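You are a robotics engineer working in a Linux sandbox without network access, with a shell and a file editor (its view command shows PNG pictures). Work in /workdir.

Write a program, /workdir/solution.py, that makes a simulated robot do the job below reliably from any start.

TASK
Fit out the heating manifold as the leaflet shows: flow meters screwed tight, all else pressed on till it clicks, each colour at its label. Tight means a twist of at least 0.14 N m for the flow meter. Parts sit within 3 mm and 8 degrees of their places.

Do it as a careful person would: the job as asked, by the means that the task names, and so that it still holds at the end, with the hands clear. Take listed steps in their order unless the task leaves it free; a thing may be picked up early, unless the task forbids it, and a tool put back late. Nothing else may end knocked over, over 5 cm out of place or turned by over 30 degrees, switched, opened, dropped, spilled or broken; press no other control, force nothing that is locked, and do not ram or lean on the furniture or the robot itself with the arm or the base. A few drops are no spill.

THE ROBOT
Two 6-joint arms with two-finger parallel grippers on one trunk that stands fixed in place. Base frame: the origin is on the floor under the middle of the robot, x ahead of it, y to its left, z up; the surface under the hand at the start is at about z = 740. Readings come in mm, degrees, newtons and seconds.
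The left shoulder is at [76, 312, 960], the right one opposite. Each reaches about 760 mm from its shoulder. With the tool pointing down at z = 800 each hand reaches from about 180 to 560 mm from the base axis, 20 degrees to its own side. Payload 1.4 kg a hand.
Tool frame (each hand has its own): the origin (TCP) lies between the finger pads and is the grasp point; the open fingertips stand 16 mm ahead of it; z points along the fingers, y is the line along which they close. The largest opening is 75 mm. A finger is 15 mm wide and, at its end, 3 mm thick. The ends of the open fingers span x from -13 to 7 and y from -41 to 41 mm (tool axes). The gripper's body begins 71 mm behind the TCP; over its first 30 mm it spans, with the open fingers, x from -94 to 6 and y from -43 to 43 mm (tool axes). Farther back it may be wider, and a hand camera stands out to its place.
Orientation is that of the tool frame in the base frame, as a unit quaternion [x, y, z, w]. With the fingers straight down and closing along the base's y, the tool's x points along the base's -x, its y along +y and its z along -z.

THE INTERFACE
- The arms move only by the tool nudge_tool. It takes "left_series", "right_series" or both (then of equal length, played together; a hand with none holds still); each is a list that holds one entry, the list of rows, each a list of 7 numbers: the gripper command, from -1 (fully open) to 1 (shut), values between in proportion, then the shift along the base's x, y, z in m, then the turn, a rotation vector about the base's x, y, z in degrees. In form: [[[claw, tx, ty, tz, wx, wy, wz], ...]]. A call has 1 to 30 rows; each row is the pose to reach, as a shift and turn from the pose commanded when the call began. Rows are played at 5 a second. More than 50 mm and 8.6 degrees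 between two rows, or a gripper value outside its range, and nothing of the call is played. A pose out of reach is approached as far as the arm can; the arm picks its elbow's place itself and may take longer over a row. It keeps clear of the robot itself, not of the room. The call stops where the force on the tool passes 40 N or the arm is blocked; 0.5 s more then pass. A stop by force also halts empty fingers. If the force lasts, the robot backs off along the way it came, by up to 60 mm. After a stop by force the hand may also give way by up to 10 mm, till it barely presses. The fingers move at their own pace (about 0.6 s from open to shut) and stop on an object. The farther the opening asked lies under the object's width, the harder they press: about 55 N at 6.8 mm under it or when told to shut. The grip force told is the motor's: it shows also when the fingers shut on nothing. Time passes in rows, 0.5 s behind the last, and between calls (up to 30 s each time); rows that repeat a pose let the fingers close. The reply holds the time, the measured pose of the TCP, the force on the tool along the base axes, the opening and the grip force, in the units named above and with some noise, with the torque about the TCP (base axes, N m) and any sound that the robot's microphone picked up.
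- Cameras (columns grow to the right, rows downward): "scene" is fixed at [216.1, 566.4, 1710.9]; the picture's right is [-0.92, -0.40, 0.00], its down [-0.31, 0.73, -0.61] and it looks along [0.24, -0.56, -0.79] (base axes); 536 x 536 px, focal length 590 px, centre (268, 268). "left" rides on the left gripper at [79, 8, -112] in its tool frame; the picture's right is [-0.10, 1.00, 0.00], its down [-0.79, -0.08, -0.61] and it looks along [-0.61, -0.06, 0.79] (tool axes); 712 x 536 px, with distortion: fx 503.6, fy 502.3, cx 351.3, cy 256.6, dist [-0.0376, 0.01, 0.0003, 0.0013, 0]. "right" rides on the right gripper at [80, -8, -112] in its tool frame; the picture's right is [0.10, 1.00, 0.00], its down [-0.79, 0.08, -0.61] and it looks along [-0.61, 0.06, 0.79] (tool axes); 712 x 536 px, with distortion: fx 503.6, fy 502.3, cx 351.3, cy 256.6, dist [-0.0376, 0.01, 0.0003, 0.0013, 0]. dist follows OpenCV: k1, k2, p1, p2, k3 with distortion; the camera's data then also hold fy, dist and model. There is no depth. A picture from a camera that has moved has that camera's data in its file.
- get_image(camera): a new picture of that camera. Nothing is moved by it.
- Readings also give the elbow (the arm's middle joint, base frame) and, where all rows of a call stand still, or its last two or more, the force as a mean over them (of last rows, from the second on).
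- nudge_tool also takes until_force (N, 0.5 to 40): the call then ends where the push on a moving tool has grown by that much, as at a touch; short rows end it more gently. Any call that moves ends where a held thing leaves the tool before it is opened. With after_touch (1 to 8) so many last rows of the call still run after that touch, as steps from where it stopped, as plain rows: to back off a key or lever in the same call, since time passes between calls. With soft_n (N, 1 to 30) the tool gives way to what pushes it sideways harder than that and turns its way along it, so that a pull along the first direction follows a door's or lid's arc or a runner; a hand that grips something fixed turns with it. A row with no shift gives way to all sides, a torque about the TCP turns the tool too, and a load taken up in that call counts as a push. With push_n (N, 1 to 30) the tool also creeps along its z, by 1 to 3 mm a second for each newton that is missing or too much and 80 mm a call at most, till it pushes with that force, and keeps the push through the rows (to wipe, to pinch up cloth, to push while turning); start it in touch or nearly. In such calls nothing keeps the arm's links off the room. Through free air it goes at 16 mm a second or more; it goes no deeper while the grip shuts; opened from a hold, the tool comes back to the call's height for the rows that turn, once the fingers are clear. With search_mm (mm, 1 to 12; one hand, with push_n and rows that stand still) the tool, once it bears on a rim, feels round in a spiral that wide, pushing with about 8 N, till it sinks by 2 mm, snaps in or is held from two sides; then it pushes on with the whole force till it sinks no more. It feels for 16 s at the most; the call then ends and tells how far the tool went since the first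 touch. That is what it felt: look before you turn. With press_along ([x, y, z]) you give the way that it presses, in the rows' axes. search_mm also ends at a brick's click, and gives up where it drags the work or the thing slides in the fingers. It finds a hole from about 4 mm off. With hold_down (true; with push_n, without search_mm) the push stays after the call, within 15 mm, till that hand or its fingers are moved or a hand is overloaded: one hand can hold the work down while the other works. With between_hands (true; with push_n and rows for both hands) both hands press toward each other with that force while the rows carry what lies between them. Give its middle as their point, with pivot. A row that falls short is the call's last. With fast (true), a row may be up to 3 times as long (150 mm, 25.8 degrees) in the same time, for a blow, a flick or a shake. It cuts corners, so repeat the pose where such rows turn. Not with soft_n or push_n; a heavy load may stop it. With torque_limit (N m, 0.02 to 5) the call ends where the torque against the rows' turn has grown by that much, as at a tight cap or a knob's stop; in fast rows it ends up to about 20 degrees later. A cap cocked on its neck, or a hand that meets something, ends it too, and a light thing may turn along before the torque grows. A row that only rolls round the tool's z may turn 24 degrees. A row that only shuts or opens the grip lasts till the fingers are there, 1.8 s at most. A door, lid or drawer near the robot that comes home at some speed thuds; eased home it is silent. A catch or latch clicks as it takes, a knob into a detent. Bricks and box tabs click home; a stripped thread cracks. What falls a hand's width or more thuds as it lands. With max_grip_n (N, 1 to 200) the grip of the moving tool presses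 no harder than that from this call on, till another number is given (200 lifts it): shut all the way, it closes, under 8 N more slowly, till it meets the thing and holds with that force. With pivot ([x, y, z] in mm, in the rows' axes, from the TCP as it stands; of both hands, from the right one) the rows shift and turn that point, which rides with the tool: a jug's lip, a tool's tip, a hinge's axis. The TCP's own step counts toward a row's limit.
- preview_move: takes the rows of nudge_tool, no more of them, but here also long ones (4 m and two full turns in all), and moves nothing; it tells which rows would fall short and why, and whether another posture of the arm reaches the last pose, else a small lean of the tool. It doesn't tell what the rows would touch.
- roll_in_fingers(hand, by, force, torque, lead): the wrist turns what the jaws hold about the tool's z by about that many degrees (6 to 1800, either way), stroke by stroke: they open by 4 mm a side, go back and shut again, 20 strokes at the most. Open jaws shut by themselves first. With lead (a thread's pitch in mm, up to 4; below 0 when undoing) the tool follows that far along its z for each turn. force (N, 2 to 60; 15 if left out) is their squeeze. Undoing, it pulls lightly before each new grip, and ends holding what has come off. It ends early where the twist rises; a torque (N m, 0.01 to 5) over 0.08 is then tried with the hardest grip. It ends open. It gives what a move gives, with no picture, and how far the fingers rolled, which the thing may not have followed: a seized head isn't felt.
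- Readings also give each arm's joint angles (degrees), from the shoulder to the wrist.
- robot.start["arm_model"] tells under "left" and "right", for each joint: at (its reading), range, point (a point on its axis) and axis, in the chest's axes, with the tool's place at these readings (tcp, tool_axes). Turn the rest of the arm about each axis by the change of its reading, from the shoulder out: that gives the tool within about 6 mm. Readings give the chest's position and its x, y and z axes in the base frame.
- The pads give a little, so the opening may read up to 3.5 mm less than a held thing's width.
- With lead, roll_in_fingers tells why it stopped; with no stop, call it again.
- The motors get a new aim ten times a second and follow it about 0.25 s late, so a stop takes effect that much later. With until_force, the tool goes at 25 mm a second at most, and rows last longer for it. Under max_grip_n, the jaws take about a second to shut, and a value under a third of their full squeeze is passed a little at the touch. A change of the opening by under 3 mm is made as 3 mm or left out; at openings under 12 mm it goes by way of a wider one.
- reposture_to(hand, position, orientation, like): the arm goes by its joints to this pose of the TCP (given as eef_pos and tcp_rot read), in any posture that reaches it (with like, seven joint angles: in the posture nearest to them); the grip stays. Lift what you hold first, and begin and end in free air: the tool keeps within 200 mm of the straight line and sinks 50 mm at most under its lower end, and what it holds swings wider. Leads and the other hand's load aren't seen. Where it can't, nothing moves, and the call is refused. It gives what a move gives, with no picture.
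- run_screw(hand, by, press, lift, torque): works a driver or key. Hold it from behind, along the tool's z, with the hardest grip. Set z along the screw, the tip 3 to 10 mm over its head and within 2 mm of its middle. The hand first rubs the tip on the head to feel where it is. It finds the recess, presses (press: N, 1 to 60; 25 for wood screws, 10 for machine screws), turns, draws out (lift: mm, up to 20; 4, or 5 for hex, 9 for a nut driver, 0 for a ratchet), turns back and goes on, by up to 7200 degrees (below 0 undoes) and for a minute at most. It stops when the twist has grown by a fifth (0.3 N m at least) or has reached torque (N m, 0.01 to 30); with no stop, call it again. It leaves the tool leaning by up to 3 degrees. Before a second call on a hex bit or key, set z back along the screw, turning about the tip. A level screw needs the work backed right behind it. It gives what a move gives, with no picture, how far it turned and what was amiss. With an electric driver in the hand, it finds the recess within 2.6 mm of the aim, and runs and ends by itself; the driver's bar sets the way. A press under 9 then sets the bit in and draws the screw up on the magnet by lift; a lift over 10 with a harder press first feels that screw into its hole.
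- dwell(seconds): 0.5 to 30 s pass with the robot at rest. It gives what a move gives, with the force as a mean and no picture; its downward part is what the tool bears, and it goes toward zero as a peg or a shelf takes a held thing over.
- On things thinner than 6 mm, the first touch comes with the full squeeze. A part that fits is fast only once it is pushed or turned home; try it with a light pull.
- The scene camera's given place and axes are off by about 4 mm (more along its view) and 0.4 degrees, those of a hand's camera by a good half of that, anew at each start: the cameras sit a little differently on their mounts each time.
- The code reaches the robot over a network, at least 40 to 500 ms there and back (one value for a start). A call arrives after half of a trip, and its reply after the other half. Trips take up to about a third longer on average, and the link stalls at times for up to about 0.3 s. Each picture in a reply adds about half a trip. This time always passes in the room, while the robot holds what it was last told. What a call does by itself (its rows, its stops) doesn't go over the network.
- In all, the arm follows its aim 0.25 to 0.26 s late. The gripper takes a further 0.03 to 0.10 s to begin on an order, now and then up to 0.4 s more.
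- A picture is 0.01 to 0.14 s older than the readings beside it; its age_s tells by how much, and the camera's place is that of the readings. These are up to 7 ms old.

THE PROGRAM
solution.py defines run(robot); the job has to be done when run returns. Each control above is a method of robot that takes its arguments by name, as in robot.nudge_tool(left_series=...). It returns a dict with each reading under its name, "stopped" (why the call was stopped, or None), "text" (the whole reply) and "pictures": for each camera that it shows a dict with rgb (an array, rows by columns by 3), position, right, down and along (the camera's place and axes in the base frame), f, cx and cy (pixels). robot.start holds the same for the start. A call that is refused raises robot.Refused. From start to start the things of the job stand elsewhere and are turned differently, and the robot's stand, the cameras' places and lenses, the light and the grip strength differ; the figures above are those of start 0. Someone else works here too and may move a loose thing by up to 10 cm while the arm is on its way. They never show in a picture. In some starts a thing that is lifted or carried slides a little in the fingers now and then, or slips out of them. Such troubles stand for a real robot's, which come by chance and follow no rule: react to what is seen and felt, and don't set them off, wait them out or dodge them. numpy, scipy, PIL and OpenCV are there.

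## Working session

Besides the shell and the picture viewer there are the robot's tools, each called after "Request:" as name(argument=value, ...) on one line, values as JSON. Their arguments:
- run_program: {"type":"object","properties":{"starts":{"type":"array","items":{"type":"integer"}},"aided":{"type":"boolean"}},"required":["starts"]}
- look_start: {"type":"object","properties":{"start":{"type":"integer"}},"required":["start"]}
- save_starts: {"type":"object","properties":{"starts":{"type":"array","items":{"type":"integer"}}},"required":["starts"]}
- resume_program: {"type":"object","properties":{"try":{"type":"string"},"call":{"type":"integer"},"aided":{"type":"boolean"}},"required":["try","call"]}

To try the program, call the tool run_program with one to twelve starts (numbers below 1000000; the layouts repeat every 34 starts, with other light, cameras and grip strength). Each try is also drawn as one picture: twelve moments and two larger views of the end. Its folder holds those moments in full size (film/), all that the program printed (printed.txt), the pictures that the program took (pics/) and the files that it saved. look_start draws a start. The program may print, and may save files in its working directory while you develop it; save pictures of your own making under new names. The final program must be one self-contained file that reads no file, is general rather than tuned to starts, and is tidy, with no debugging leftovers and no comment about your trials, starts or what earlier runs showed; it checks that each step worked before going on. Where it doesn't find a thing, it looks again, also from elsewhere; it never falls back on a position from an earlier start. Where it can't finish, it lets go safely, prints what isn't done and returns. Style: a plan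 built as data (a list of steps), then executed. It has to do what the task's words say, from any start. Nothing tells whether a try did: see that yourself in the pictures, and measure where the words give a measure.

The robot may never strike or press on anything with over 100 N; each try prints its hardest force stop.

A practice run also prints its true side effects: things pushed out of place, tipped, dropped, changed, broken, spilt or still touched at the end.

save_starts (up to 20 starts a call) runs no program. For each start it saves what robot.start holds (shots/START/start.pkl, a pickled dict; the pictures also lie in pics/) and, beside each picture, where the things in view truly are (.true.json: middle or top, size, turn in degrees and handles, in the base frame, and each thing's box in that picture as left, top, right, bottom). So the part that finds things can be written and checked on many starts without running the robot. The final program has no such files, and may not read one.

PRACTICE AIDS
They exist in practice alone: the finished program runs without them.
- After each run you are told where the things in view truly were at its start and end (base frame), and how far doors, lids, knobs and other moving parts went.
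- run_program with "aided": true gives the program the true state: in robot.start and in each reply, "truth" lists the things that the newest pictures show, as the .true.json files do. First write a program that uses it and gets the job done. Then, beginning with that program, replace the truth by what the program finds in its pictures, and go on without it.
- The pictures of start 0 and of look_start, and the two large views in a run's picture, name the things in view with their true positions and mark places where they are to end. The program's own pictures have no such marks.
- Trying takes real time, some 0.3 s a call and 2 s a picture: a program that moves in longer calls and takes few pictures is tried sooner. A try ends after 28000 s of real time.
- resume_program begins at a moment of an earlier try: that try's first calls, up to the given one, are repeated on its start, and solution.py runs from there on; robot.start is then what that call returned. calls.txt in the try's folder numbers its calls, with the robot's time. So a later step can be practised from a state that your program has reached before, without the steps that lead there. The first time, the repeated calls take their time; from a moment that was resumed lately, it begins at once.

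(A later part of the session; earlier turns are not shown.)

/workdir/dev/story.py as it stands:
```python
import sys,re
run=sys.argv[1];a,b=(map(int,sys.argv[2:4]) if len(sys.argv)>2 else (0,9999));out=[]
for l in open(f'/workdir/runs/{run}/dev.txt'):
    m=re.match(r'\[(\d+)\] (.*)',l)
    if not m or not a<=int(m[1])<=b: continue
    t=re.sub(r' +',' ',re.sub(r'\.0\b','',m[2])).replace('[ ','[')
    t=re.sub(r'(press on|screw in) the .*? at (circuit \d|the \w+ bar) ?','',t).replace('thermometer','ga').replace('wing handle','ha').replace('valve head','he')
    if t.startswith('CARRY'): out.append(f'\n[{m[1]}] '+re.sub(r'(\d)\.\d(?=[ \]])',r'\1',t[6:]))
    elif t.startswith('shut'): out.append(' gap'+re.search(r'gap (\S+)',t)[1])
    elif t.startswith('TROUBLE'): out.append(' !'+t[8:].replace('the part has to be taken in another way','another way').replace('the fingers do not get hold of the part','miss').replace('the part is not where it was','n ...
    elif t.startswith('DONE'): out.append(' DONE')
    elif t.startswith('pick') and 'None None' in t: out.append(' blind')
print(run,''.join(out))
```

```bash
cd /workdir/dev; for s in 192 145 147 153; do python story.py 034_start$s | cut -c1-260; done
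```

```text
034_start192 
[76] blue ga [-63 385 747] t0 l g40/20 lean 34 -16>-22 w -13 to [50 142] t0 gap39 !DROPPED f blue ga [-187 399 796] !dropped
[101] blue ga [-203 392 762] t90 l g40/20 lean -90 21>-45 w -14 to [-176 61] t90 gap38.7
[122] blue ga [-178 62 760] t90 l g40/20 lean -38 -45>-128 w -14 to [-185 70] t0 blind !not there
[131] blue ga [-181 58 761] t90 l g40/20 lean -38 -46>-128 w -14 to [-185 70] t0 blind blind gap38.7
[154] blue ga [-184 72 740] t0 l g40/20 lean 34 -30>-30 w -10 to [50 142] t0 !another way
[158] blue ga [-183 72 741] t0 l g40/20 lean 38 -107>15 w -16 to [50 142] t0 gap38.1 !DROPPED f blue ga [-188 380 799] !dropped
[183] blue ga [-232 308 765] t180 l g40/15 lean 146 -53>-45 w -14 to [-193 78] t90 gap39
[203] blue ga [-190 75 760] t90 r g40/20 lean -90 135>-45 w -14 to [-176 61] t90 gap39
[226] blue ga [-179 60 760] t90 l g40/20 lean -38 -45>-128 w -14 to [-185 70] t0 blind gap39
[247] blue ga [-182 67 740] t0 l g40/20 lean 34 -30>-30 w -10 to [50 142] t0 !another way
[251] blue ga [-181 67 741] t0 l g40/20 lean 38 -50>-0 w -10 to [50 142] t0 gap39 DONE
[276] red ga [-124 379 747] t0 l g40/20 lean 14 -9>-15 w -6 to [-50 142] t0 gap38.4 !DROPPED m red ga [-114 -112 788] !dropped
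[304] None
[307] LUMP lump [-94 -139 740] t0 r g61/10 lean 30 -0>45 w -8 to [-150 70] t0 gap38.4
[327] red ga [-154 76 743] t37 l g40/20 lean 44 -27>-45 w -7 to [-185 70] t0 gap38.7
[345] red ga [-181 68 740] t0 l g40/20 lean 14 -45>-45 w -4 to [-50 142] t0 !another way
[348] red ga [-181 69 741] t0 l g40/20 lean 14 -49>-22 w -3 to [-50 142] t0 gap39 !DROPPED m red ga [-108 199 810] !dropped
[370] red ga [-111 189 743] t37 l g40/20 lean -2 -31>-45 w -4 to [-185 70] t0 gap39
[390] red ga [-184 71 740] t0 l g40/20 lean 14 -38>-38 w -4 to [-50 142] t0 gap38.1 DONE
[414] air vent [62 396 746] t0 l g32/33 lean 22 -0>-53 w -6 to [-225 70] t0 gap30.9
[437] air vent [-226 73 740] t0 r g32/33 lean 22 53>7 w -6 to [50 -137] t0 gap30.9 !DROPPED m air vent [-118 161 806] !dropped
[472] air vent [-116 161 756] t90 r g32/33 lean -36 29>120 w -14 to [-185 70] t0 gap30.9
[498] air vent [-185 69 740] t0 r g32/33 lean 22 45>7 w -6 to [50 -137] t0 gap30.9 !DROPPED m air vent [-118 237 798] !dropped
[529] air vent [-113 236 757] t90 r g32/33 lean -36 50>120 w -14 to [-185 70] t0 gap30.9
[551] air vent [-185 72 740] t0 r g32/33 lean 22 45>7 w -6 to [50 -137] t0 gap30.9 DONE
[576] flow meter [-59 324 747] t0 l g25/21 lean 22 -8>-38 w -10 to [-50 82] t0 gap24.3 !DROPPED m flow meter [-125 -11 807] !dropped
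[604] flow meter [-143 15 757] t99 l g25/21 lean -42 -49>-135 w -15 to [-150 70] t0 gap24.3
[631] flow meter [-146 71 740] t0 r g25/21 lean 18 45>38 w -9 to [-50 82] t0 gap24.3 !DROPPED m flow meter [-107 7 811] !dropped
[662] flow meter [-127 -12 758] t99 r g16/40 lean -46 51>-60 w -19 to [-225 70] t0 gap15
[682] flow meter [-228 70 740] t0 r g25/21 lean 18 53>38 w -9 to [-50 82] t0 gap24.9 DONE
[775] lock collar [-85 -223 741] t0 r g33/13 lean 22 -0>38 w -5 to [-50 82] t0 gap33 !DROPPED f lock collar [-106 -224 811] !dropped
[800] lock collar [-149 -125 742] t0 r g33/13 lean 22 15>38 w -5 to [-50 82] t0 gap32.4 !DROPPED m lock collar [-109 90 806] !dropped
[831] lock collar [-74 -208 740] t0 r g33/13 lean 22 60>38 w -7 to [-50 82] t0 gap33 DONE
[859] yellow he [-108 -323 742] t0 r g42/38 lean 34 -15>30 w -9 to [50 27] t0 gap40.5 !the right arm was stopped: stopped in row 13 (right hand): the held thing l
[883] yellow he [-143 -11 763] t90 r g42/38 lean -34 72>120 w -15 to [-185 70] t0 !another way
[888] yellow he [-144 -13 761] t90 r g42/42 lean -52 72>-67 w -17 to [-225 70] t0 gap41.1
[908] yellow he [-227 69 740] t0 r g42/38 lean 34 60>30 w -9 to [50 27] t0 gap41.1 !the right arm was stopped: stopped in row 7 (right hand): the held thing le
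[933] yellow he [-234 31 763] t90 r g42/38 lean -34 81>120 w -15 to [-185 70] t0 gap41.1
[954] yellow he [-187 68 740] t0 r g42/38 lean 34 45>30 w -9 to [50 27] t0 gap40.8 DONE
[981] blue ha [111 -398 740] t0 r g55/17 lean 34 -32>135 w -22 to [-225 120] t0 gap54.3
[1003] blue ha [-227 122 740] t0 l g55/17 lean 30 -45>-0 w -22 to [50 202] t0 gap54.9 !DROPPED f blue ha [-72 428 790] !dropped
[1053] None
[1056] LUMP None !no hand can get at the part
[1056] None
[1065] LUMP None !no hand can get at the part
[1065] None
[1074] LUMP None !no hand can get at the part
[1074] None
[1083] LUMP None !no hand can get at the part
[1083] None
[1092] LUMP None !no hand can get at the part
[1092] None
[1101] LUMP None !no hand can get at the part
[1101] None
[1104] LUMP None !no hand can get at the part !gave up trying to 
034_start145 
[76] blue ga [27 422 747] t0 l g40/20 lean 34 -31>-22 w -14 to [50 142] t0 gap39 !DROPPED m blue ga [-111 99 814] !dropped
[108] blue ga [-115 177 765] t180 r g40/15 lean -128 45>120 w -16 to [-191 80] t90 blind gap37.8
[132] blue ga [-191 78 760] t90 r g40/20 lean -90 120>-45 w -14 to [-176 61] t90 gap38.5
[153] blue ga [-177 61 760] t90 l g40/20 lean -38 -45>-128 w -14 to [-185 70] t0 blind !not there
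[164] blue ga [-180 56 760] t90 l g40/20 lean -38 -45>-128 w -14 to [-185 70] t0 blind blind gap39
[185] blue ga [-182 69 740] t0 l g40/20 lean 34 -22>-22 w -9 to [50 142] t0 gap38.8 !DROPPED f blue ga [-180 313 808] !dropped
[225] blue ga [-254 325 765] t180 l g40/15 lean 146 -15>-45 w -13 to [-193 78] t90 gap38.8
[250] blue ga [-188 75 760] t90 r g40/20 lean -90 135>-45 w -14 to [-176 61] t90 gap38.5
[273] blue ga [-177 60 760] t90 l g40/20 lean -38 -45>-128 w -14 to [-185 70] t0 blind gap39
[297] blue ga [-182 68 740] t0 l g40/20 lean 34 -22>-22 w -9 to [50 142] t0 !another way
[301] blue ga [-181 68 741] t0 l g40/20 lean 38 21>-53 w -13 to [50 142] t0 gap39 DONE
[325] red ga [-34 430 747] t0 l g40/20 lean 14 -31>-22 w -8 to [-50 142] t0 gap39 !DROPPED f red ga [-145 414 794] !dropped
[348] red ga [-93 373 764] t180 l g40/15 lean -130 -0>-135 w -16 to [-158 61] t90 gap38
[370] red ga [-156 61 760] t90 l g40/20 lean -90 -135>-45 w -14 to [-176 61] t90 gap39
[390] red ga [-180 61 760] t90 l g40/20 lean -38 -45>-128 w -14 to [-185 70] t0 gap39
[411] red ga [-185 70 740] t0 l g40/20 lean 14 -45>-45 w -4 to [-50 142] t0 !another way
[414] red ga [-184 70 741] t0 l g40/20 lean 14 -98>-22 w -5 to [-50 142] t0 gap39 !DROPPED f red ga [-100 393 801] !dropped
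[437] red ga [-88 427 746] t0 l g40/20 lean 14 11>-67 w -5 to [-50 142] t0 gap0 !miss
[457] red ga [-80 445 754] t37 l g40/20 lean 0 -37>-45 w -6 to [-185 70] t0 gap0 !miss
[474] red ga [-77 416 742] t37 l g40/20 lean -10 16>-53 steep w -7 to [-225 70] t0 blind !not there
[483] red ga [-77 416 742] t37 l g40/20 lean -10 16>-53 steep w -7 to [-225 70] t0 blind gap38.2
[502] red ga [-225 69 740] t0 l g40/20 lean 14 -45>-45 w -4 to [-50 142] t0 !another way
[505] red ga [-223 69 741] t0 l g40/20 lean 14 -60>-22 w -4 to [-50 142] t0 gap39 DONE
[530] air vent [86 413 746] t0 l g32/39 lean 26 -0>-45 w -7 to [-185 70] t0 gap30.5
[551] air vent [-187 72 740] t0 r g32/33 lean 26 45>7 w -6 to [50 -137] t0 gap31 !DROPPED f air vent [-118 -238 809] !dropped
[580] air vent [-123 -240 754] t90 r g32/33 lean 96 45>135 w -14 to [-164 49] t90 gap31
[600] air vent [-166 48 756] t90 l g32/33 lean -38 -45>-128 w -14 to [-185 70] t0 blind !not there
[606] air vent [-153 56 757] t90 l g32/33 lean -38 -46>-128 w -14 to [-185 70] t0 gap30.8
[628] air vent [-183 66 740] t0 r g32/33 lean 26 45>7 w -6 to [50 -137] t0 gap30.5 !DROPPED m air vent [-109 -14 811] !dropped
[665] air vent [-110 -16 755] t90 r g32/39 lean -36 46>120 w -14 to [-185 70] t0 gap30.2
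[690] air vent [-187 69 740] t0 r g32/33 lean 26 45>7 w -6 to [50 -137] t0 gap30.5 DONE
[715] flow meter [-44 371 747] t0 l g25/21 lean 22 -0>-38 w -10 to [-50 82] t0 gap24.2 !DROPPED f flow meter [-152 282 813] !dropped
[740] flow meter [-175 265 757] t99 r g16/40 lean -54 39>128 steep w -20 to [-150 20] t0 gap14.8
[764] flow meter [-151 21 740] t0 r g25/21 lean 18 38>38 w -9 to [-50 82] t0 gap24.8 !DROPPED f flow meter [-106 -254 812] !dropped
[790] flow meter [-125 -222 757] t99 r g25/21 lean -92 -59>-45 w -18 to [-129 49] t99 gap25
[809] flow meter [-130 50 757] t99 l g16/40 lean -48 -45>-135 w -18 to [-150 70] t0 gap14.8
[832] flow meter [-149 67 740] t0 r g25/21 lean 18 45>38 w -10 to [-50 82] t0 gap24.2 DONE
[934] lock collar [-135 -154 741] t0 r g33/13 lean 22 7>38 w -5 to [-50 82] t0 gap32.8 !DROPPED m lock collar [-118 -94 812] !dropped
[961] lock collar [-89 -111 740] t0 r g33/13 lean 38 -0>38 w -10 to [-50 82] t0 blind gap33 !DROPPED m lock collar [-110 -66 813] !dropped
[987] lock collar [-224 -60 762] t180 r g33/6 lean 144 67>45 steep w -14 to [-157 62] t90 gap32.2
[1009] lock collar [-156 66 757] t90 l g33/13 lean -90 -135>45 w -14 to [-177 77] t90 blind !not there
[1022] lock collar [-119 115 762] t180 r g33/6 lean -126 45>120 w -16 to [-190 79] t90 gap32.8
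[1046] lock collar [-189 79 757] t90 r g33/13 lean -90 120>45 w -14 to [-177 77] t90 gap32.8
[1064] lock collar [-180 77 757] t90 r g33/13 lean -36 45>120 w -14 to [-185 70] t0 gap32.8
[1085] lock collar [-184 71 740] t0 r g33/13 lean 22 45>38 w -5 to [-50 82] t0 gap33 DONE
[1110] yellow he [-211 -193 742] t0 r g42/38 lean 38 45>23 w -11 to [50 27] t0 gap40.5 !DROPPED r yellow he [-251 31 804] !dropped
[1128] yellow he [-184 -320 736] t0 r g42/38 lean 38 -22>23 steep w -10 to [50 27] t0 blind !not there
[1180] yellow he [-252 5 763] t90 r g42/42 lean 62 91>45 w -13 to [-150 70] t0 gap40.8
[1201] yellow he [-148 74 740] t0 r g42/38 lean 38 45>23 w -9 to [50 27] t0 gap40.8 !DROPPED r yellow he [-233 131 813] !dropped
[1227] yellow he [-244 89 763] t90 l g42/38 lean -50 -63>-135 w -19 to [-150 70] t0 gap41
[1246] yellow he [-149 69 740] t0 r g42/38 lean 38 45>23 w -9 to [50 27] t0 gap41 DONE
[1278] blue ha [120 -407 740] t0 r g55/17 lean 38 -36>105 w -22 to [-225 20] t0 gap54.5
[1300] blue ha [-227 21 740] t0 l g55/17 lean 30 -75>-0 w -22 to [50 202] t0
034_start147 
[76] blue ga [-100 379 747] t0 l g40/20 lean 30 -0>-22 w -11 to [50 142] t0 gap38.9 !DROPPED r blue ga [-258 229 803] !dropped
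[105] blue ga [-287 293 763] t180 l g40/15 lean 144 -38>-45 w -13 to [-158 78] t90 blind !not there
[114] blue ga [-283 391 763] t180 l g40/15 lean 146 30>-45 w -14 to [-158 78] t90 gap38.5
[139] blue ga [-156 73 760] t90 r g40/20 lean -90 135>-45 w -14 to [-141 61] t90 gap39.1
[161] blue ga [-143 61 760] t90 l g40/20 lean -34 -45>-120 w -14 to [-185 70] t0 blind !not there
[166] blue ga [-154 67 761] t90 l g40/20 lean -34 -56>-120 w -14 to [-185 70] t0 blind !not there
[175] blue ga [-145 59 760] t90 l g40/20 lean -34 -45>-120 w -14 to [-185 70] t0 blind blind gap39
[195] blue ga [-184 71 740] t0 l g40/20 lean 30 -30>-30 w -9 to [50 142] t0 !another way
[199] blue ga [-183 72 741] t0 r g40/20 lean 10 -22>90 w -9 to [-225 70] t0 gap38.9
[220] blue ga [-224 68 740] t0 l g40/20 lean 30 -82>-22 w -9 to [50 142] t0 gap38.9 !DROPPED m blue ga [-110 111 813] !dropped
[250] blue ga [-108 192 765] t180 l g40/15 lean -130 -30>-135 w -16 to [-158 61] t90 gap38.6
[272] blue ga [-158 63 760] t90 l g40/20 lean -90 -135>-45 w -14 to [-141 61] t90 gap38.8
[292] blue ga [-144 60 760] t90 l g40/20 lean -34 -45>-120 w -14 to [-185 70] t0 blind gap38.3
[312] blue ga [-184 69 740] t0 l g40/20 lean 30 -30>-30 w -9 to [50 142] t0 !another way
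[316] blue ga [-181 69 741] t0 l g40/20 lean 34 -66>-8 w -9 to [50 142] t0 gap38.6 DONE
[342] red ga [-157 357 748] t0 l g40/20 lean 10 12>-8 w -5 to [-50 142] t0 gap38.5 !DROPPED f red ga [-164 401 809] !dropped !no such part is to be found !no such part is to be found !no such part is to be found !no such part is to be found !no such part is to
[703] air vent [17 425 746] t0 l g32/33 lean 10 7>-45 w -6 to [-185 70] t0 gap30.5
[725] air vent [-187 70 740] t0 r g32/33 lean 26 45>7 w -6 to [50 -137] t0 gap31.1 !DROPPED m air vent [-116 45 813] !dropped
[755] air vent [-117 51 756] t90 r g32/39 lean -36 51>120 w -14 to [-185 70] t0 gap31.1
[776] air vent [-187 69 740] t0 r g32/33 lean 26 45>7 w -6 to [50 -137] t0 gap31.1 !DROPPED m air vent [-117 229 814] !dropped
[894] air vent [-109 229 756] t90 l g32/39 lean -40 -1>-128 steep w -15 to [-150 70] t0 gap31
[914] air vent [-151 72 740] t0 r g32/33 lean 26 45>7 w -6 to [50 -137] t0 gap30.6 DONE
[942] flow meter [37 369 747] t0 l g25/21 lean 18 -0>-38 w -9 to [-50 82] t0 gap25 !DROPPED m flow meter [-106 -98 799] !dropped
[998] flow meter [-172 -105 757] t99 r g16/40 lean 62 100>45 w -17 to [-150 70] t0 gap15.2
[1019] flow meter [-79 324 747] t0 l g25/21 lean 18 -8>-38 w -9 to [-50 82] t0 gap25 !DROPPED m flow meter [-110 102 814] !dropped
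[1050] flow meter [-107 151 757] t99 l g16/40 lean -78 -85>45 w -18 to [-164 41] t99 gap15.1
[1072] flow meter [-164 41 757] t99 r g16/40 lean -48 45>120 w -18 to [-185 20] t0 gap15.1
[1094] flow meter [-185 19 740] t0 l g25/21 lean 18 -53>-38 w -9 to [-50 82] t0 gap25 DONE
[1189] lock collar [-37 -264 739] t0 r g33/13 lean 22 -8>38 w -5 to [-50 82] t0 gap32.2 !DROPPED r lock collar [-246 234 792] !dropped
[1219] lock collar [-140 -251 740] t0 r g33/13 lean 22 -8>38 w -5 to [-50 82] t0 gap32.8 !DROPPED m lock collar [-104 192 814] !dropped
[1256] lock collar [-272 258 742] t0 r g33/13 lean 22 98>38 w -6 to [-50 82] t0 gap32.3 DONE
[1286] yellow he [-179 -181 742] t0 r g42/38 lean 34 23>23 w -10 to [50 27] t0 gap41
034_start153 
[76] blue ga [-27 392 746] t0 l g40/20 lean 34 -8>-22 w -13 to [50 142] t0 gap38.9 !DROPPED f blue ga [-192 312 809] !dropped
[108] blue ga [-266 278 764] t180 l g40/15 lean 144 -23>-45 w -13 to [-193 78] t90 gap38.9
[129] blue ga [-188 77 760] t90 r g40/20 lean -90 135>-45 w -14 to [-141 61] t90 gap38.9
[151] blue ga [-143 60 760] t90 l g40/20 lean -34 -45>-128 w -14 to [-185 70] t0 blind !not there
[162] blue ga [-142 61 761] t90 l g40/20 lean -34 -45>-128 w -14 to [-185 70] t0 blind blind gap38.9
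[184] blue ga [-184 73 740] t0 l g40/20 lean 34 -38>-38 w -9 to [50 142] t0 !another way
[188] blue ga [-182 73 741] t0 l g40/20 lean 38 -6>-60 steep w -15 to [50 142] t0 gap38.2 !DROPPED f blue ga [-178 381 809] !dropped
[214] blue ga [-225 445 764] t180 l g40/15 lean 144 15>-45 w -13 to [-193 78] t90 gap38.9 !the left arm was stopped: out of reach
[241] blue ga [-189 74 760] t90 r g40/20 lean -90 135>-45 w -14 to [-141 61] t90 gap38.5
[264] blue ga [-143 60 760] t90 l g40/20 lean -34 -45>-128 w -14 to [-185 70] t0 blind blind gap38.9
[286] blue ga [-182 69 740] t0 l g40/20 lean 34 -30>-30 w -9 to [50 142] t0 !another way
[290] blue ga [-181 68 741] t0 r g40/20 lean 10 111>-15 w -10 to [-150 70] t0 gap38.9
[313] blue ga [-152 69 740] t0 l g40/20 lean 34 -8>-38 w -10 to [50 142] t0 gap38.2 DONE
[338] red ga [-88 376 746] t0 l g40/20 lean 10 -8>-22 w -8 to [-50 142] t0 gap38.9 !DROPPED f red ga [-158 364 791] !dropped
[391] red ga [-222 52 760] t90 r g40/20 lean 90 -14>135 w -14 to [-141 61] t90 gap38.9
[410] red ga [-141 60 760] t90 l g40/20 lean -34 -45>-128 w -14 to [-185 70] t0 gap38.9
[437] red ga [-184 70 740] t0 l g40/20 lean 10 -30>-30 w -3 to [-50 142] t0 !another way
[440] red ga [-182 71 741] t0 l g40/20 lean 10 -108>-8 w -6 to [-50 142] t0 gap38.2 !DROPPED f red ga [-138 267 812] !dropped
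[465] None
[468] LUMP lump [-74 221 740] t0 l g61/10 lean 42 -15>-45 w -12 to [-185 70] t0 gap40
[489] red ga [-191 74 742] t37 l g40/20 lean 28 -36>-45 w -4 to [-185 70] t0 gap38.5
[507] red ga [-185 72 740] t0 l g40/20 lean 10 -30>-30 w -3 to [-50 142] t0 !another way
[510] red ga [-185 72 741] t0 l g40/20 lean 10 -77>-8 w -5 to [-50 142] t0 gap38.2 DONE
[535] air vent [32 406 745] t0 l g32/33 lean 14 7>-45 w -6 to [-185 70] t0 gap31
[555] air vent [-188 69 740] t0 r g32/33 lean 26 45>7 w -6 to [50 -137] t0 gap31 !DROPPED m air vent [-103 98 811] !dropped
[588] air vent [-97 102 753] t90 r g32/39 lean -32 43>-15 w -13 to [-225 70] t0 gap31
[614] air vent [-222 69 740] t0 r g32/33 lean 26 53>7 w -6 to [50 -137] t0 gap31 !DROPPED m air vent [-111 159 809] !dropped
[642] air vent [-105 159 756] t90 r g32/39 lean -30 22>-15 w -14 to [-225 70] t0 !another way
[648] air vent [-105 160 757] t90 r g32/33 lean -46 25>135 w -15 to [-150 70] t0 gap31
[670] air vent [-149 71 740] t0 r g32/33 lean 26 45>7 w -6 to [50 -137] t0 gap30.2 DONE
[694] flow meter [-75 317 747] t0 l g25/21 lean 18 -8>-38 w -9 to [-50 82] t0 gap24.5 !DROPPED m flow meter [-122 98 813] !dropped
[726] flow meter [-164 127 757] t99 l g25/21 lean -44 -35>-135 steep w -17 to [-150 70] t0 gap24.8
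[750] flow meter [-149 67 740] t0 l g25/21 lean 18 -45>-38 w -9 to [-50 82] t0 gap24.5 !DROPPED f flow meter [-91 361 802] !dropped
[808] flow meter [-262 270 757] t99 l g16/40 lean 62 63>-45 w -18 to [-150 70] t0 gap14.8 !the left arm was stopped: stopped in row 16 (left hand): the held thing lef
[829] flow meter [-162 309 760] t99 l g25/21 lean 98 47>-135 w -18 to [-129 91] t99 gap24.5
[848] flow meter [-131 90 757] t99 r g16/40 lean -46 45>135 w -18 to [-150 70] t0 gap14.8
[871] flow meter [-148 69 740] t0 l g25/21 lean 18 -45>-38 w -9 to [-50 82] t0 gap24.1 !the part has left the fingers
[901] flow meter [-52 84 813] t0 l g25/21 lean 18 -38>-38 w -9 to [-50 82] t0 gap24.1 DONE
[988] lock collar [-202 -103 741] t0 l g33/13 lean 22 -60>-38 w -5 to [-50 82] t0 gap32.4 !DROPPED m lock collar [-123 -47 804] !dropped
[1007] lock collar [-1 -227 740] t0 r g33/13 lean 22 -15>38 w -6 to [-50 82] t0 gap32.4 !DROPPED m lock collar [-102 14 806] !dropped
[1042] lock collar [-114 93 762] t180 l g33/6 lean -130 -38>-135 w -16 to [-157 62] t90 gap32.4
[1070] lock collar [-157 62 757] t90 l g33/13 lean -88 -135>-45 w -14 to [-142 62] t90 gap32.8
[1088] lock collar [-145 61 757] t90 l g33/13 lean -36 -45>-128 w -14 to [-150 70] t0 gap32.8
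[1112] lock collar [-149 69 740] t0 r g33/13 lean 22 45>38 w -5 to [-50 82] t0 gap32.4 DONE
[1140] yellow he [-143 -337 743] t0 r g42/38 lean 38 -22>23 w -9 to [50 27] t0 gap40.3 !DROPPED f yellow he [-151 -361 813] !dropped
[1166] yellow he [-144 -436 794] t180 r g42/42 lean 146 -98>45 steep w -13 to [-203 51] t90 blind !not there
[1175] yellow he [-139 -435 794] t180 r g42/42 lean 146 -98>45 steep w -13 to [-203 51] t90 blind blind gap41
[1198] yellow he [-203 56 761] t90 l g42/38 lean -90 -135>-45 w -14 to [-131 51] t90 gap41
[1220] yellow he [-134 51 761] t90 l g42/42 lean -34 -45>-128 w -14 to [-185 70] t0 blind !not there
[1230] yellow he [-141 45 763] t90 l g42/38 lean -34 -45>-128 w -14 to [-185 70] t0 blind gap40.7
[1250] yellow he [-184 68 740] t0 r g42/38 lean 38 45>23 w -9 to [50 27] t0 gap40.7 !DROPPED f yellow he [-102 -318 811] !dropped
[1275] yellow he [-128 -349 763] t90 r g42/26 lean 94 -3>135 w -14 to [-131 51] t90 gap40.7
[1296] yellow he [-134 52 761] t90 l g42/42 lean -34 -45>-128 w -14 to [-185 70] t0
```

```bash
cd /workdir; cat src/a_geometry.py src/b_chain.py src/c_vision.py
```

```text
"""Fits out the heating manifold as its leaflet shows.

Lengths are in mm, angles in degrees, forces in N and torques in N m.  A pose
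is a 4 x 4 matrix.  The "world" is the base frame as the hand cameras find it.
"""
import itertools
from collections import Counter
from contextlib import suppress
from dataclasses import dataclass
from functools import cached_property, lru_cache, partial

import cv2
import numpy as np
from scipy.optimize import least_squares, linear_sum_assignment
from scipy.spatial import ConvexHull
from scipy.spatial.transform import Rotation

TABLE = 740.0
UP = np.array([0.0, 0.0, 1.0])


class Trouble(Exception):
    """Something did not go as planned."""


# ---------------------------------------------------------------- geometry

def spin(axis, angle):
    """Rotation matrix about the x (0), y (1) or z (2) axis."""
    c, s = np.cos(np.radians(angle)), np.sin(np.radians(angle))
    i, j = (axis + 1) % 3, (axis + 2) % 3
    m = np.eye(3)
    m[i, i], m[i, j], m[j, i], m[j, j] = c, -s, s, c
    return m


def pose(position=(0, 0, 0), rotation=None):
    m = np.eye(4)
    m[:3, 3] = position
    if rotation is not None:
        m[:3, :3] = rotation
    return m


def inverse(m):
    return pose(-m[:3, :3].T @ m[:3, 3], m[:3, :3].T)


def apply(m, points):
    return np.asarray(points, float) @ m[:3, :3].T + m[:3, 3]


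def shifted(m, shift):
    return pose(m[:3, 3] + shift, m[:3, :3])


def raised(m, height):
    return shifted(m, height * UP)


def backed(m, by):
    return shifted(m, -by * m[:3, 2])


def turn_matrix(turn):
    return cv2.Rodrigues(np.radians(np.asarray(turn, float)))[0]


def turn_vector(rotation):
    return Rotation.from_matrix(rotation).as_rotvec(degrees=True)


def moved(m, step):
    """The pose shifted by step[:3] and turned about its origin by step[3:]."""
    return pose(m[:3, 3] + step[:3], turn_matrix(step[3:6]) @ m[:3, :3])


def step_between(a, b):
    """The step for which moved(a, step) is b."""
    return np.r_[b[:3, 3] - a[:3, 3], turn_vector(b[:3, :3] @ a[:3, :3].T)]


def upright(position, yaw=0.0):
    return pose(position, spin(2, yaw))


def yaw_of(m):
    return np.degrees(np.arctan2(m[1, 0], m[0, 0]))


def tilt_of(m):
    return np.degrees(np.arccos(np.clip(m[2, 2], -1, 1)))


def stands(m):
    return tilt_of(m) < 15


def lies(m):
    return 15 <= tilt_of(m) < 165


def heading(m):
    """The yaw of a pose whose y axis is level, however it is pitched."""
    return np.degrees(np.arctan2(-m[0, 1], m[1, 1]))


def wrap(angle, period=360.0):
    return (angle + period / 2) % period - period / 2


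def unit(v):
    return v / (np.linalg.norm(v, axis=-1, keepdims=True) + 1e-12)


def outside(point, low, high):
    """How far a point lies from the box with these corners."""
    return np.linalg.norm(point - np.clip(point, low, high))


def hand_axes(yaw, lean):
    """Tool axes: fingers down, closing level, tips leaning ahead along yaw."""
    return spin(2, yaw) @ spin(1, 180 - lean)


def ring(radius, z, count):
    a = np.arange(count) * 2 * np.pi / count
    return np.c_[radius * np.cos(a), radius * np.sin(a), np.full(count, z)]


def grid(xs, ys, zs):
    return np.stack(np.meshgrid(xs, ys, zs), -1).reshape(-1, 3).astype(float)


FACES = 18


def solid(corners):
    """A convex solid, as FACES half-spaces: rows (n, d) with n.x + d <= 0."""
    planes = ConvexHull(np.asarray(corners, float)).equations
    planes = planes[np.unique(planes.round(4), axis=0, return_index=True)[1]]
    return np.resize(planes, (FACES, 4))


def block(xs, ys, zs):
    return solid(list(itertools.product(xs, ys, zs)))


def frustum(r0, z0, r1, z1):
    return solid(np.r_[ring(r0, z0, FACES - 2), ring(r1, z1, FACES - 2)])


def placed(solids, m):
    return np.asarray(solids) @ inverse(m)


def heights_over(solids, points):
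    """Signed distance of each point from each face: solids x faces x points."""
    return solids[..., :3] @ points.T + solids[..., 3:]


def clearance(solids, points, enough=30.0):
    """About the least distance between the points and the solids, up to enough."""
    middle = points.mean(0, keepdims=True)
    reach = np.linalg.norm(points - middle, axis=1).max()
    near = solids[heights_over(solids, middle).max(1)[:, 0] < reach + enough]
    return heights_over(near, points).max(1).min(initial=enough)


def hidden(solids, points, eye, swell=-0.3):
    """Which points lie behind one of the solids, as seen from the eye."""
    if not len(points):
        return np.zeros(0, bool)
    there = heights_over(solids, eye[None]) - swell
    box = np.array(list(itertools.product(*zip(points.min(0), points.max(0)))))
    between = ~((there > 0) & (heights_over(solids, box) > swell)).all(2).any(1)
    here, there = heights_over(solids[between], points) - swell, there[between]
    crossing = here / (here - there + 1e-9)
    enter = np.where(here > 0, np.where(there > 0, 2.0, crossing), 0.0).max(1)
    leave = np.where((there > 0) & (here <= 0), crossing, 1.0).min(1)
    return (enter < leave).any(0)



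# -------------------------------------------------------------- kinematics

class Chain:
    """One arm as it is drawn.  Joint vectors hold its six real joints."""

    LOW = np.array([-148.0, -88, 14, -88, 2, -118])
    HIGH = np.array([173.0, 118, 175, 88, 178, 118])
    LINKS = np.array([(20, 0, 0), (0, 0, 264), (-60, 0, 245), (0, 0, 74),
                      (0, 0, 0), (44, 0, 166.3)])
    AXES = (2, 1, 1, 1, 0, 2)
    ZERO = np.array([0, 0, 0, 0, 90, 0])
    STIFFNESS = np.radians([80, 80, 80, 10, 10, 10])    # N m per degree

    def __init__(self, side):
        hand = 1 if side == "left" else -1
        self.root = np.array([60.0, 300 * hand, 960])
        self.sense = np.array([-hand, 1, 1, 1, -hand, -hand])

    def forward(self, q):
        """The tool's pose, and the place and the axis of each joint."""
        point, axes = self.root, np.eye(3)
        places, hinges = np.zeros((6, 3)), np.zeros((6, 3))
        for j, angle in enumerate((q - self.ZERO) * self.sense):
            places[j], hinges[j] = point, axes[:, self.AXES[j]] * self.sense[j]
            axes = axes @ spin(self.AXES[j], angle)
            point = point + axes @ self.LINKS[j]
        return pose(point, axes), places, hinges

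    def tool(self, q):
        return self.forward(q)[0]

    def jacobian(self, q, point=(0, 0, 0)):
        """The step of a point of the tool for one degree of each joint."""
        tool, places, hinges = self.forward(q)
        levers = apply(tool, point) - places
        return np.vstack([np.radians(np.cross(hinges, levers)).T, hinges.T])

    def joints(self, tool):
        """The joint angles for a tool pose, or None if it is out of reach."""
        x, y, z = tool[:3, 3] - tool[:3, :3] @ self.LINKS[5] - self.root
        bearing = np.degrees(np.arctan2(y, x))
        m = spin(2, -bearing) @ tool[:3, :3]
        pitch = np.arctan2(m[0, 2], m[2, 2]) % (2 * np.pi)
        upper, wrist = self.LINKS[1, 2], self.LINKS[3, 2]
        fore = np.linalg.norm(self.LINKS[2])
        out = np.hypot(x, y) - self.LINKS[0, 0] - wrist * np.sin(pitch)
        up = z - wrist * np.cos(pitch)
        cosine = (out**2 + up**2 - upper**2 - fore**2) / (2 * upper * fore)
        if abs(cosine) > 1:
            return None
        bend = np.arccos(cosine)
        shoulder = np.arctan2(out, up) - np.arctan2(
            fore * np.sin(bend), upper + fore * cosine)
        elbow = bend + np.arctan2(-self.LINKS[2, 0], self.LINKS[2, 2])
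        q = self.ZERO + self.sense * np.degrees([
            np.radians(bearing), shoulder, elbow, pitch - shoulder - elbow,
            -np.arcsin(np.clip(m[1, 2], -1, 1)), np.arctan2(m[1, 0], m[1, 1])])
        return q if (q >= self.LOW).all() and (q <= self.HIGH).all() else None

    def weight_torques(self, q):
        """What the arm's own weight asks of each joint, roughly."""
        tool, places, hinges = self.forward(q)
        masses = [(1.4, (places[1] + places[2]) / 2, 1),
                  (1.0, (places[2] + places[3]) / 2, 2), (0.45, places[3], 2),
                  (0.4, places[4], 3),
                  (0.8, places[4] + tool[:3, :3] @ (10, 0, 60), 5)]
        moments = sum(kg * (centre - places) * (np.arange(6) <= last)[:, None]
                      for kg, centre, last in masses)
        torques = (hinges * np.cross(moments, -0.00981 * UP)).sum(1)
        return torques * (1, 1, 1, 1, 2, 1)

    def body_room(self, q):
        """About how far the hand and its camera are from the chest and the shoulder."""
        hand, camera = apply(self.tool(q), [(-44, 0, -130), (87, 0, -123)])
        chest = (0, -400, 0), (153, 400, 858)
        return min(outside(hand, *chest) - 85, outside(camera, *chest) - 30,
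                   outside(camera, self.root * (1, 1, 0), self.root) - 90)

    def slack(self, q):
        """About how many degrees the joints are from their limits, from a
        stretched elbow and from bringing the arm against the robot's body."""
        wrist = outside(self.forward(q)[1][4], (0, -330, 0), (0, 330, np.inf)) - 235
        return min((q - self.LOW - (0, 0, 10, 0, 0, 0)).min(), (self.HIGH - q).min(),
                   wrist / 2, self.body_room(q) / 2)


# ------------------------------------------------------------------ vision

# The ranges of hue, of saturation, of brightness, and of the brightness as a
# share of that of the surroundings.
ANY = (0, 999)
COLOURS = {
    "red": ((340, 372), (0.42, 1), (25, 999), ANY),
    "pink": ((335, 380), (0.14, 0.7), (60, 999), ANY),
    "orange": ((14, 35), (0.5, 1), (60, 999), ANY),
    "yellow": ((38, 64), (0.48, 1), (60, 999), ANY),
    "green": ((85, 160), (0.28, 1), (30, 999), ANY),
    "blue": ((198, 236), (0.42, 1), (30, 999), ANY),
    "purple": ((250, 305), (0.28, 1), (30, 999), ANY),
    "brass": ((22, 62), (0.45, 1), (20, 999), ANY),
    "white": (ANY, (0, 0.22), (80, 999), (0.95, 9)),
    "grey": (ANY, (0, 0.38), (55, 999), (0.8, 9)),
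    "metal": (ANY, (0, 0.2), (40, 999), ANY),
    "tan": ((10, 70), (0, 0.38), (40, 999), ANY),
    "black": (ANY, (0, 0.55), (0, 110), (0, 0.75)),
}


@dataclass
class Shape:
    """What a thing looks like and what room it takes, in its own frame."""
    edges: np.ndarray       # rows of a point and the way the edge runs there
    cones: list             # (r0, z0, r1, z1), whose sides show as outlines
    solids: np.ndarray
    marks: list             # (colour names, points that show one of them)
    flanks: list = None     # the marks that serve when it has fallen over
    piece: tuple = None     # the size of the pieces that a large thing is sought in

    def outline(self, eye):
        rows = [self.edges]
        bearing, far = np.arctan2(eye[1], eye[0]), np.hypot(eye[0], eye[1])
        for r0, z0, r1, z1 in self.cones:
            cosine = (r0 + (r1 - r0) * (eye[2] - z0) / (z1 - z0)) / far
            if abs(cosine) < 0.95:
                for a in bearing + np.array([1, -1]) * np.arccos(cosine):
                    way = np.array([np.cos(a), np.sin(a), 0])
                    rows.append(line(r0 * way + z0 * UP, r1 * way + z1 * UP))
        return np.vstack(rows)

    def spots(self, rotation, places, eye):
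        """Each mark's names, and its points for the thing at each place.
        The marks of a round thing are turned so that their x faces the eye."""
        axes, marks = rotation.T, self.marks if stands(rotation) else self.flanks
        if self.cones:
            side = unit(np.cross(axes[2], eye - places))
            axes = np.stack(np.broadcast_arrays(np.cross(side, axes[2]), side, axes[2]), 1)
        return [(names, places[:, None] + points @ axes) for names, points in marks]


def arcs(*rings):
    """Points on the near side of rings, each given as (radius, z)."""
    return np.vstack([ring(radius, z, 12)[[-2, -1, 0, 1, 2]] for radius, z in rings])


def line(start, end, pitch=2.0):
    start, end = np.array(start, float), np.array(end, float)
    count = max(1, int(np.linalg.norm(end - start) / pitch))
    along = (np.arange(count)[:, None] + 0.75) / (count + 0.5)
    return np.c_[start + along * (end - start),
                 np.tile(unit(end - start), (count, 1))]


def loop(corners, pitch=2.0):
    return np.vstack([line(a, b, pitch)
                      for a, b in zip(corners, np.roll(corners, -1, 0))])


def circle(radius, z, x=0.0, y=0.0, pitch=2.5):
    ways = ring(1, 0, max(8, int(2 * np.pi * radius / pitch)))
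    return np.c_[ways * radius + (x, y, z), np.cross(UP, ways)]


def freedom(shifts, turns, axes=np.eye(3)):
    """How far a guessed pose may be off along and about the axes, as columns of steps."""
    return np.kron(np.eye(2), axes) * (*shifts, *turns)


@dataclass
class Fit:
    pose: np.ndarray
    support: float = 0.0            # how much of the outline was found, 0 to 1
    count: int = 0                  # how many of its points were in view
    stray: float = 0.0              # how far from the guess, in its freedoms
    information: np.ndarray = None  # what the picture tells about the step


class View:
    """A hand camera's picture, with the camera's pose in the world."""

    GRIPPER_ROWS = 0.22     # the bottom of each picture shows the grey gripper

    def __init__(self, picture, camera, fingers):
        self.pose, self.fingers = camera, fingers
        self.focal = np.array([picture["f"], picture.get("fy", picture["f"])])
        self.centre = np.array([picture["cx"], picture["cy"]])
        self.distortion = picture.get("dist", np.zeros(5))
        rgb = picture["rgb"].astype(np.float32)
        height, width = rgb.shape[:2]
        self.size = np.array([width, height * (1 - self.GRIPPER_ROWS)])
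        grey = rgb[-30:, width // 3:2 * width // 3].mean((0, 1))
        self.rgb = cv2.GaussianBlur(rgb * (grey.mean() / grey)**0.6, (0, 0), 0.7)
        soft = cv2.GaussianBlur(self.rgb, (0, 0), 0.9)
        hue, saturation, value = cv2.split(cv2.cvtColor(soft, cv2.COLOR_RGB2HSV))
        self.tones = hue, saturation, value, value / (cv2.blur(value, (91, 91)) + 1)
        du, dv = (cv2.Sobel(soft, -1, *way) / 8 for way in ((1, 0), (0, 1)))
        self.slopes = np.dstack(
            [(du * du).sum(2), (du * dv).sum(2), (dv * dv).sum(2)])
        self.masks = {}

    @property
    def eye(self):
        return self.pose[:3, 3]

    def move_to(self, camera):
        self.fingers = placed(self.fingers, camera @ inverse(self.pose))
        self.pose = camera

    def project(self, points):
        local = (points - self.eye) @ self.pose[:3, :3]
        flat = local[..., :2] / np.maximum(local[..., 2:], 1e-3)
        x, y = np.moveaxis(np.clip(flat, -1.5, 1.5), -1, 0)
        k1, k2, p1, p2, k3 = self.distortion
        r2 = x * x + y * y
        gain = 1 + r2 * (k1 + r2 * (k2 + r2 * k3))
        return self.centre + self.focal * np.stack(
            [x * gain + 2 * p1 * x * y + p2 * (r2 + 2 * x * x),
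             y * gain + p1 * (r2 + 2 * y * y) + 2 * p2 * x * y], -1)

    def frames(self, points):
        pixels = self.project(points)
        return ((pixels > 4) & (pixels < self.size - 5)).all(1)

    def sees(self, points, solids):
        """Which points are in the picture and not behind anything."""
        seen = self.frames(points)
        seen[seen] = ~hidden(self.fingers, points[seen], self.eye, 1.5)
        seen[seen] = ~hidden(solids, points[seen], self.eye)
        return seen

    @staticmethod
    def sample(image, pixels):
        flat = pixels.reshape(len(pixels), -1, 2).astype(np.float32)
        values = np.concatenate([
            cv2.remap(image, flat[i:i + 30000], None, cv2.INTER_LINEAR)
            for i in range(0, len(flat), 30000)])
        return values.reshape(pixels.shape[:-1] + image.shape[2:])

    def mask(self, name):
        if name not in self.masks:
            (low, high), *ranges = COLOURS[name]
            found = (self.tones[0] - low) % 360 <= high - low
            for tone, (low, high) in zip(self.tones[1:], ranges):
                found &= (tone >= low) & (tone <= high)
            found[int(self.size[1]):] = False
            self.masks[name] = found.astype(np.float32)
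        return self.masks[name]

    def share(self, names, points):
        """The share of the points (last but one axis) with such a colour."""
        mask = np.max([self.mask(name) for name in names], 0)
        return self.sample(mask, self.project(points)).mean(-1)

    def colour_scores(self, shape, rotation, places):
        """How well the shape's colours show, for it standing at each place."""
        return np.array([self.share(*mark)
                         for mark in shape.spots(rotation, places, self.eye)])

    def shown_colours(self, shape, where, others):
        """For each mark in view, the colour it shows best and how well."""
        shown = {}
        marks = shape.spots(where[:3, :3], where[None, :3, 3], self.eye)
        for index, (names, (points,)) in enumerate(marks):
            seen = self.sees(points, others)
            if index > 0 and not stands(where):
                own = placed(shape.solids, where)
                apart = own[heights_over(own, points).max(1).min(1) > 2]
                seen &= ~(hidden(own, points, self.eye, -2.5) | hidden(apart, points, self.eye, 1))
            if seen.mean() >= 0.5:
                shown[index] = max((self.share([name], points[seen]), name)
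                                   for name in names)
        return shown

    def edge_strength(self, pixels, normals):
        """0 to 1: how clear an edge with that normal shows at each pixel."""
        uu, uv, vv = np.moveaxis(self.sample(self.slopes, pixels), -1, 0)
        u, v = np.moveaxis(normals, -1, 0)
        across = np.maximum(uu * u * u + 2 * uv * u * v + vv * v * v, 0)
        along = np.maximum(uu + vv - across, 0)
        clear = np.maximum(np.sqrt(across) - 1.5 * np.sqrt(along) - 0.7, 0)
        return clear / (clear + 2.5)

    def nearest_edges(self, pixels, normals, reach):
        """How far along its normal each pixel's edge lies, and its weight."""
        steps = np.arange(-reach - 1, reach + 1.1, 0.5)
        spots = pixels[:, None] + steps[:, None] * normals[:, None]
        aside = normals[:, None, ::-1] * (1, -1)
        colours = sum(self.sample(self.rgb, spots + k * aside)
                      for k in (-1, 0, 1)) / 3
        rise = np.linalg.norm(colours[:, 3:] - colours[:, :-3], axis=2)
        steps = (steps[4:-1] + steps[1:-4]) / 2
        before, peak, after = rise[:, :-2], rise[:, 1:-1], rise[:, 2:]
        height = peak * (peak >= before) * (peak >= after)
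        best = (np.sqrt(height) * np.exp(-0.5 * (steps / reach)**2)).argmax(1)
        at = np.arange(len(pixels)), best
        fine = (before - after)[at] / ((before + after - 2 * peak)[at] - 1e-6)
        return (steps[best] + np.clip(fine, -1, 1) / 4,
                np.clip((height[at] - 4) / 12, 0, 1))

    def trace(self, shape, where, others=None):
        """The outline's points, pixels and normals: all that face the camera,
        or, given the other things' solids, those that are in view."""
        rows = shape.outline(apply(inverse(where), self.eye))
        points = apply(where, rows[:, :3])
        seen = ~hidden(placed(shape.solids, where), points, self.eye)
        if others is not None:
            seen[seen] = self.sees(points[seen], others)
        points, ways = points[seen], rows[seen, 3:] @ where[:3, :3].T
        pixels = self.project(points)
        ways = unit(self.project(points + 0.1 * ways) - pixels)
        return points, pixels, ways[:, ::-1] * (1, -1)

    def sweep(self, pixels, normals, reach, pieces):
        """Shifts each piece of an outline to where it lies best on the edges,
        and tells how far that takes each pixel along its normal."""
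        span = np.arange(-reach, reach + 0.1, 1.0 if reach < 9 else 1.5)
        shifts = np.array(list(itertools.product(span, span)))
        strength = self.edge_strength(pixels + shifts[:, None], normals)
        strength *= 1 - 0.15 * (shifts**2).sum(1, keepdims=True) / reach**2
        offsets = np.zeros(len(pixels))
        for piece in np.unique(pieces):
            own = pieces == piece
            offsets[own] = normals[own] @ shifts[strength[:, own].sum(1).argmax()]
        return offsets

    def fit(self, shape, guess, free, others, sweep=0, pivot=None):
        """Lays the shape's outline on the picture's edges.

        free holds the guess's freedoms, as steps about the pivot, and sweep
        tells by how many pixels it may be off."""
        pivot = pose(guess[:3, 3] if pivot is None else pivot)
        amounts, where = np.zeros(free.shape[1]), guess
        rounds = [("whole", sweep)] * (sweep > 0)
        if sweep > 12:
            rounds += [("pieces", 14), ("pieces", 7)] if shape.piece else [("whole", 6)]
        rounds += [("points", reach) for reach in (4, 3, 2, 1.5, 1.5)]
        for manner, reach in rounds:
            points, pixels, normals = self.trace(shape, where, others)
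            if len(points) < 12:
                return Fit(guess)
            if manner == "points":
                offsets, weights = self.nearest_edges(pixels, normals, reach)
            else:
                pieces = np.zeros(len(points))
                if manner == "pieces":
                    pieces = apply(inverse(where), points) // shape.piece @ (50, 1, 0)
                offsets = self.sweep(pixels, normals, reach, pieces)
                weights = np.ones(len(points))
            scale = reach / 2.5
            pulls = np.stack([((self.project(points + 0.01 * way) - pixels)
                               * normals).sum(1) / 0.01 for way in np.eye(3)], 1)
            levers = points - pivot[:3, 3] - (free @ amounts)[:3]
            slopes = np.c_[pulls, np.radians(np.cross(levers, pulls))]
            rows, change = slopes @ free, np.zeros(len(amounts))
            for loose in (3, 2, 1, 1):
                misses = (offsets - rows @ change) / (scale * loose)
                trust = weights / (1 + misses**2)**2 / max(1.0, scale)**2
                change = np.linalg.solve(
                    rows.T * trust @ rows + np.eye(len(amounts)),
                    rows.T * trust @ offsets - amounts)
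            amounts = amounts + change
            where = moved(pivot, free @ amounts) @ inverse(pivot) @ guess
        spots = pixels + normals * (rows @ change)[:, None]
        return Fit(where, self.edge_strength(spots, normals).mean(), len(points),
                   np.linalg.norm(amounts), slopes.T * trust @ slopes)
```

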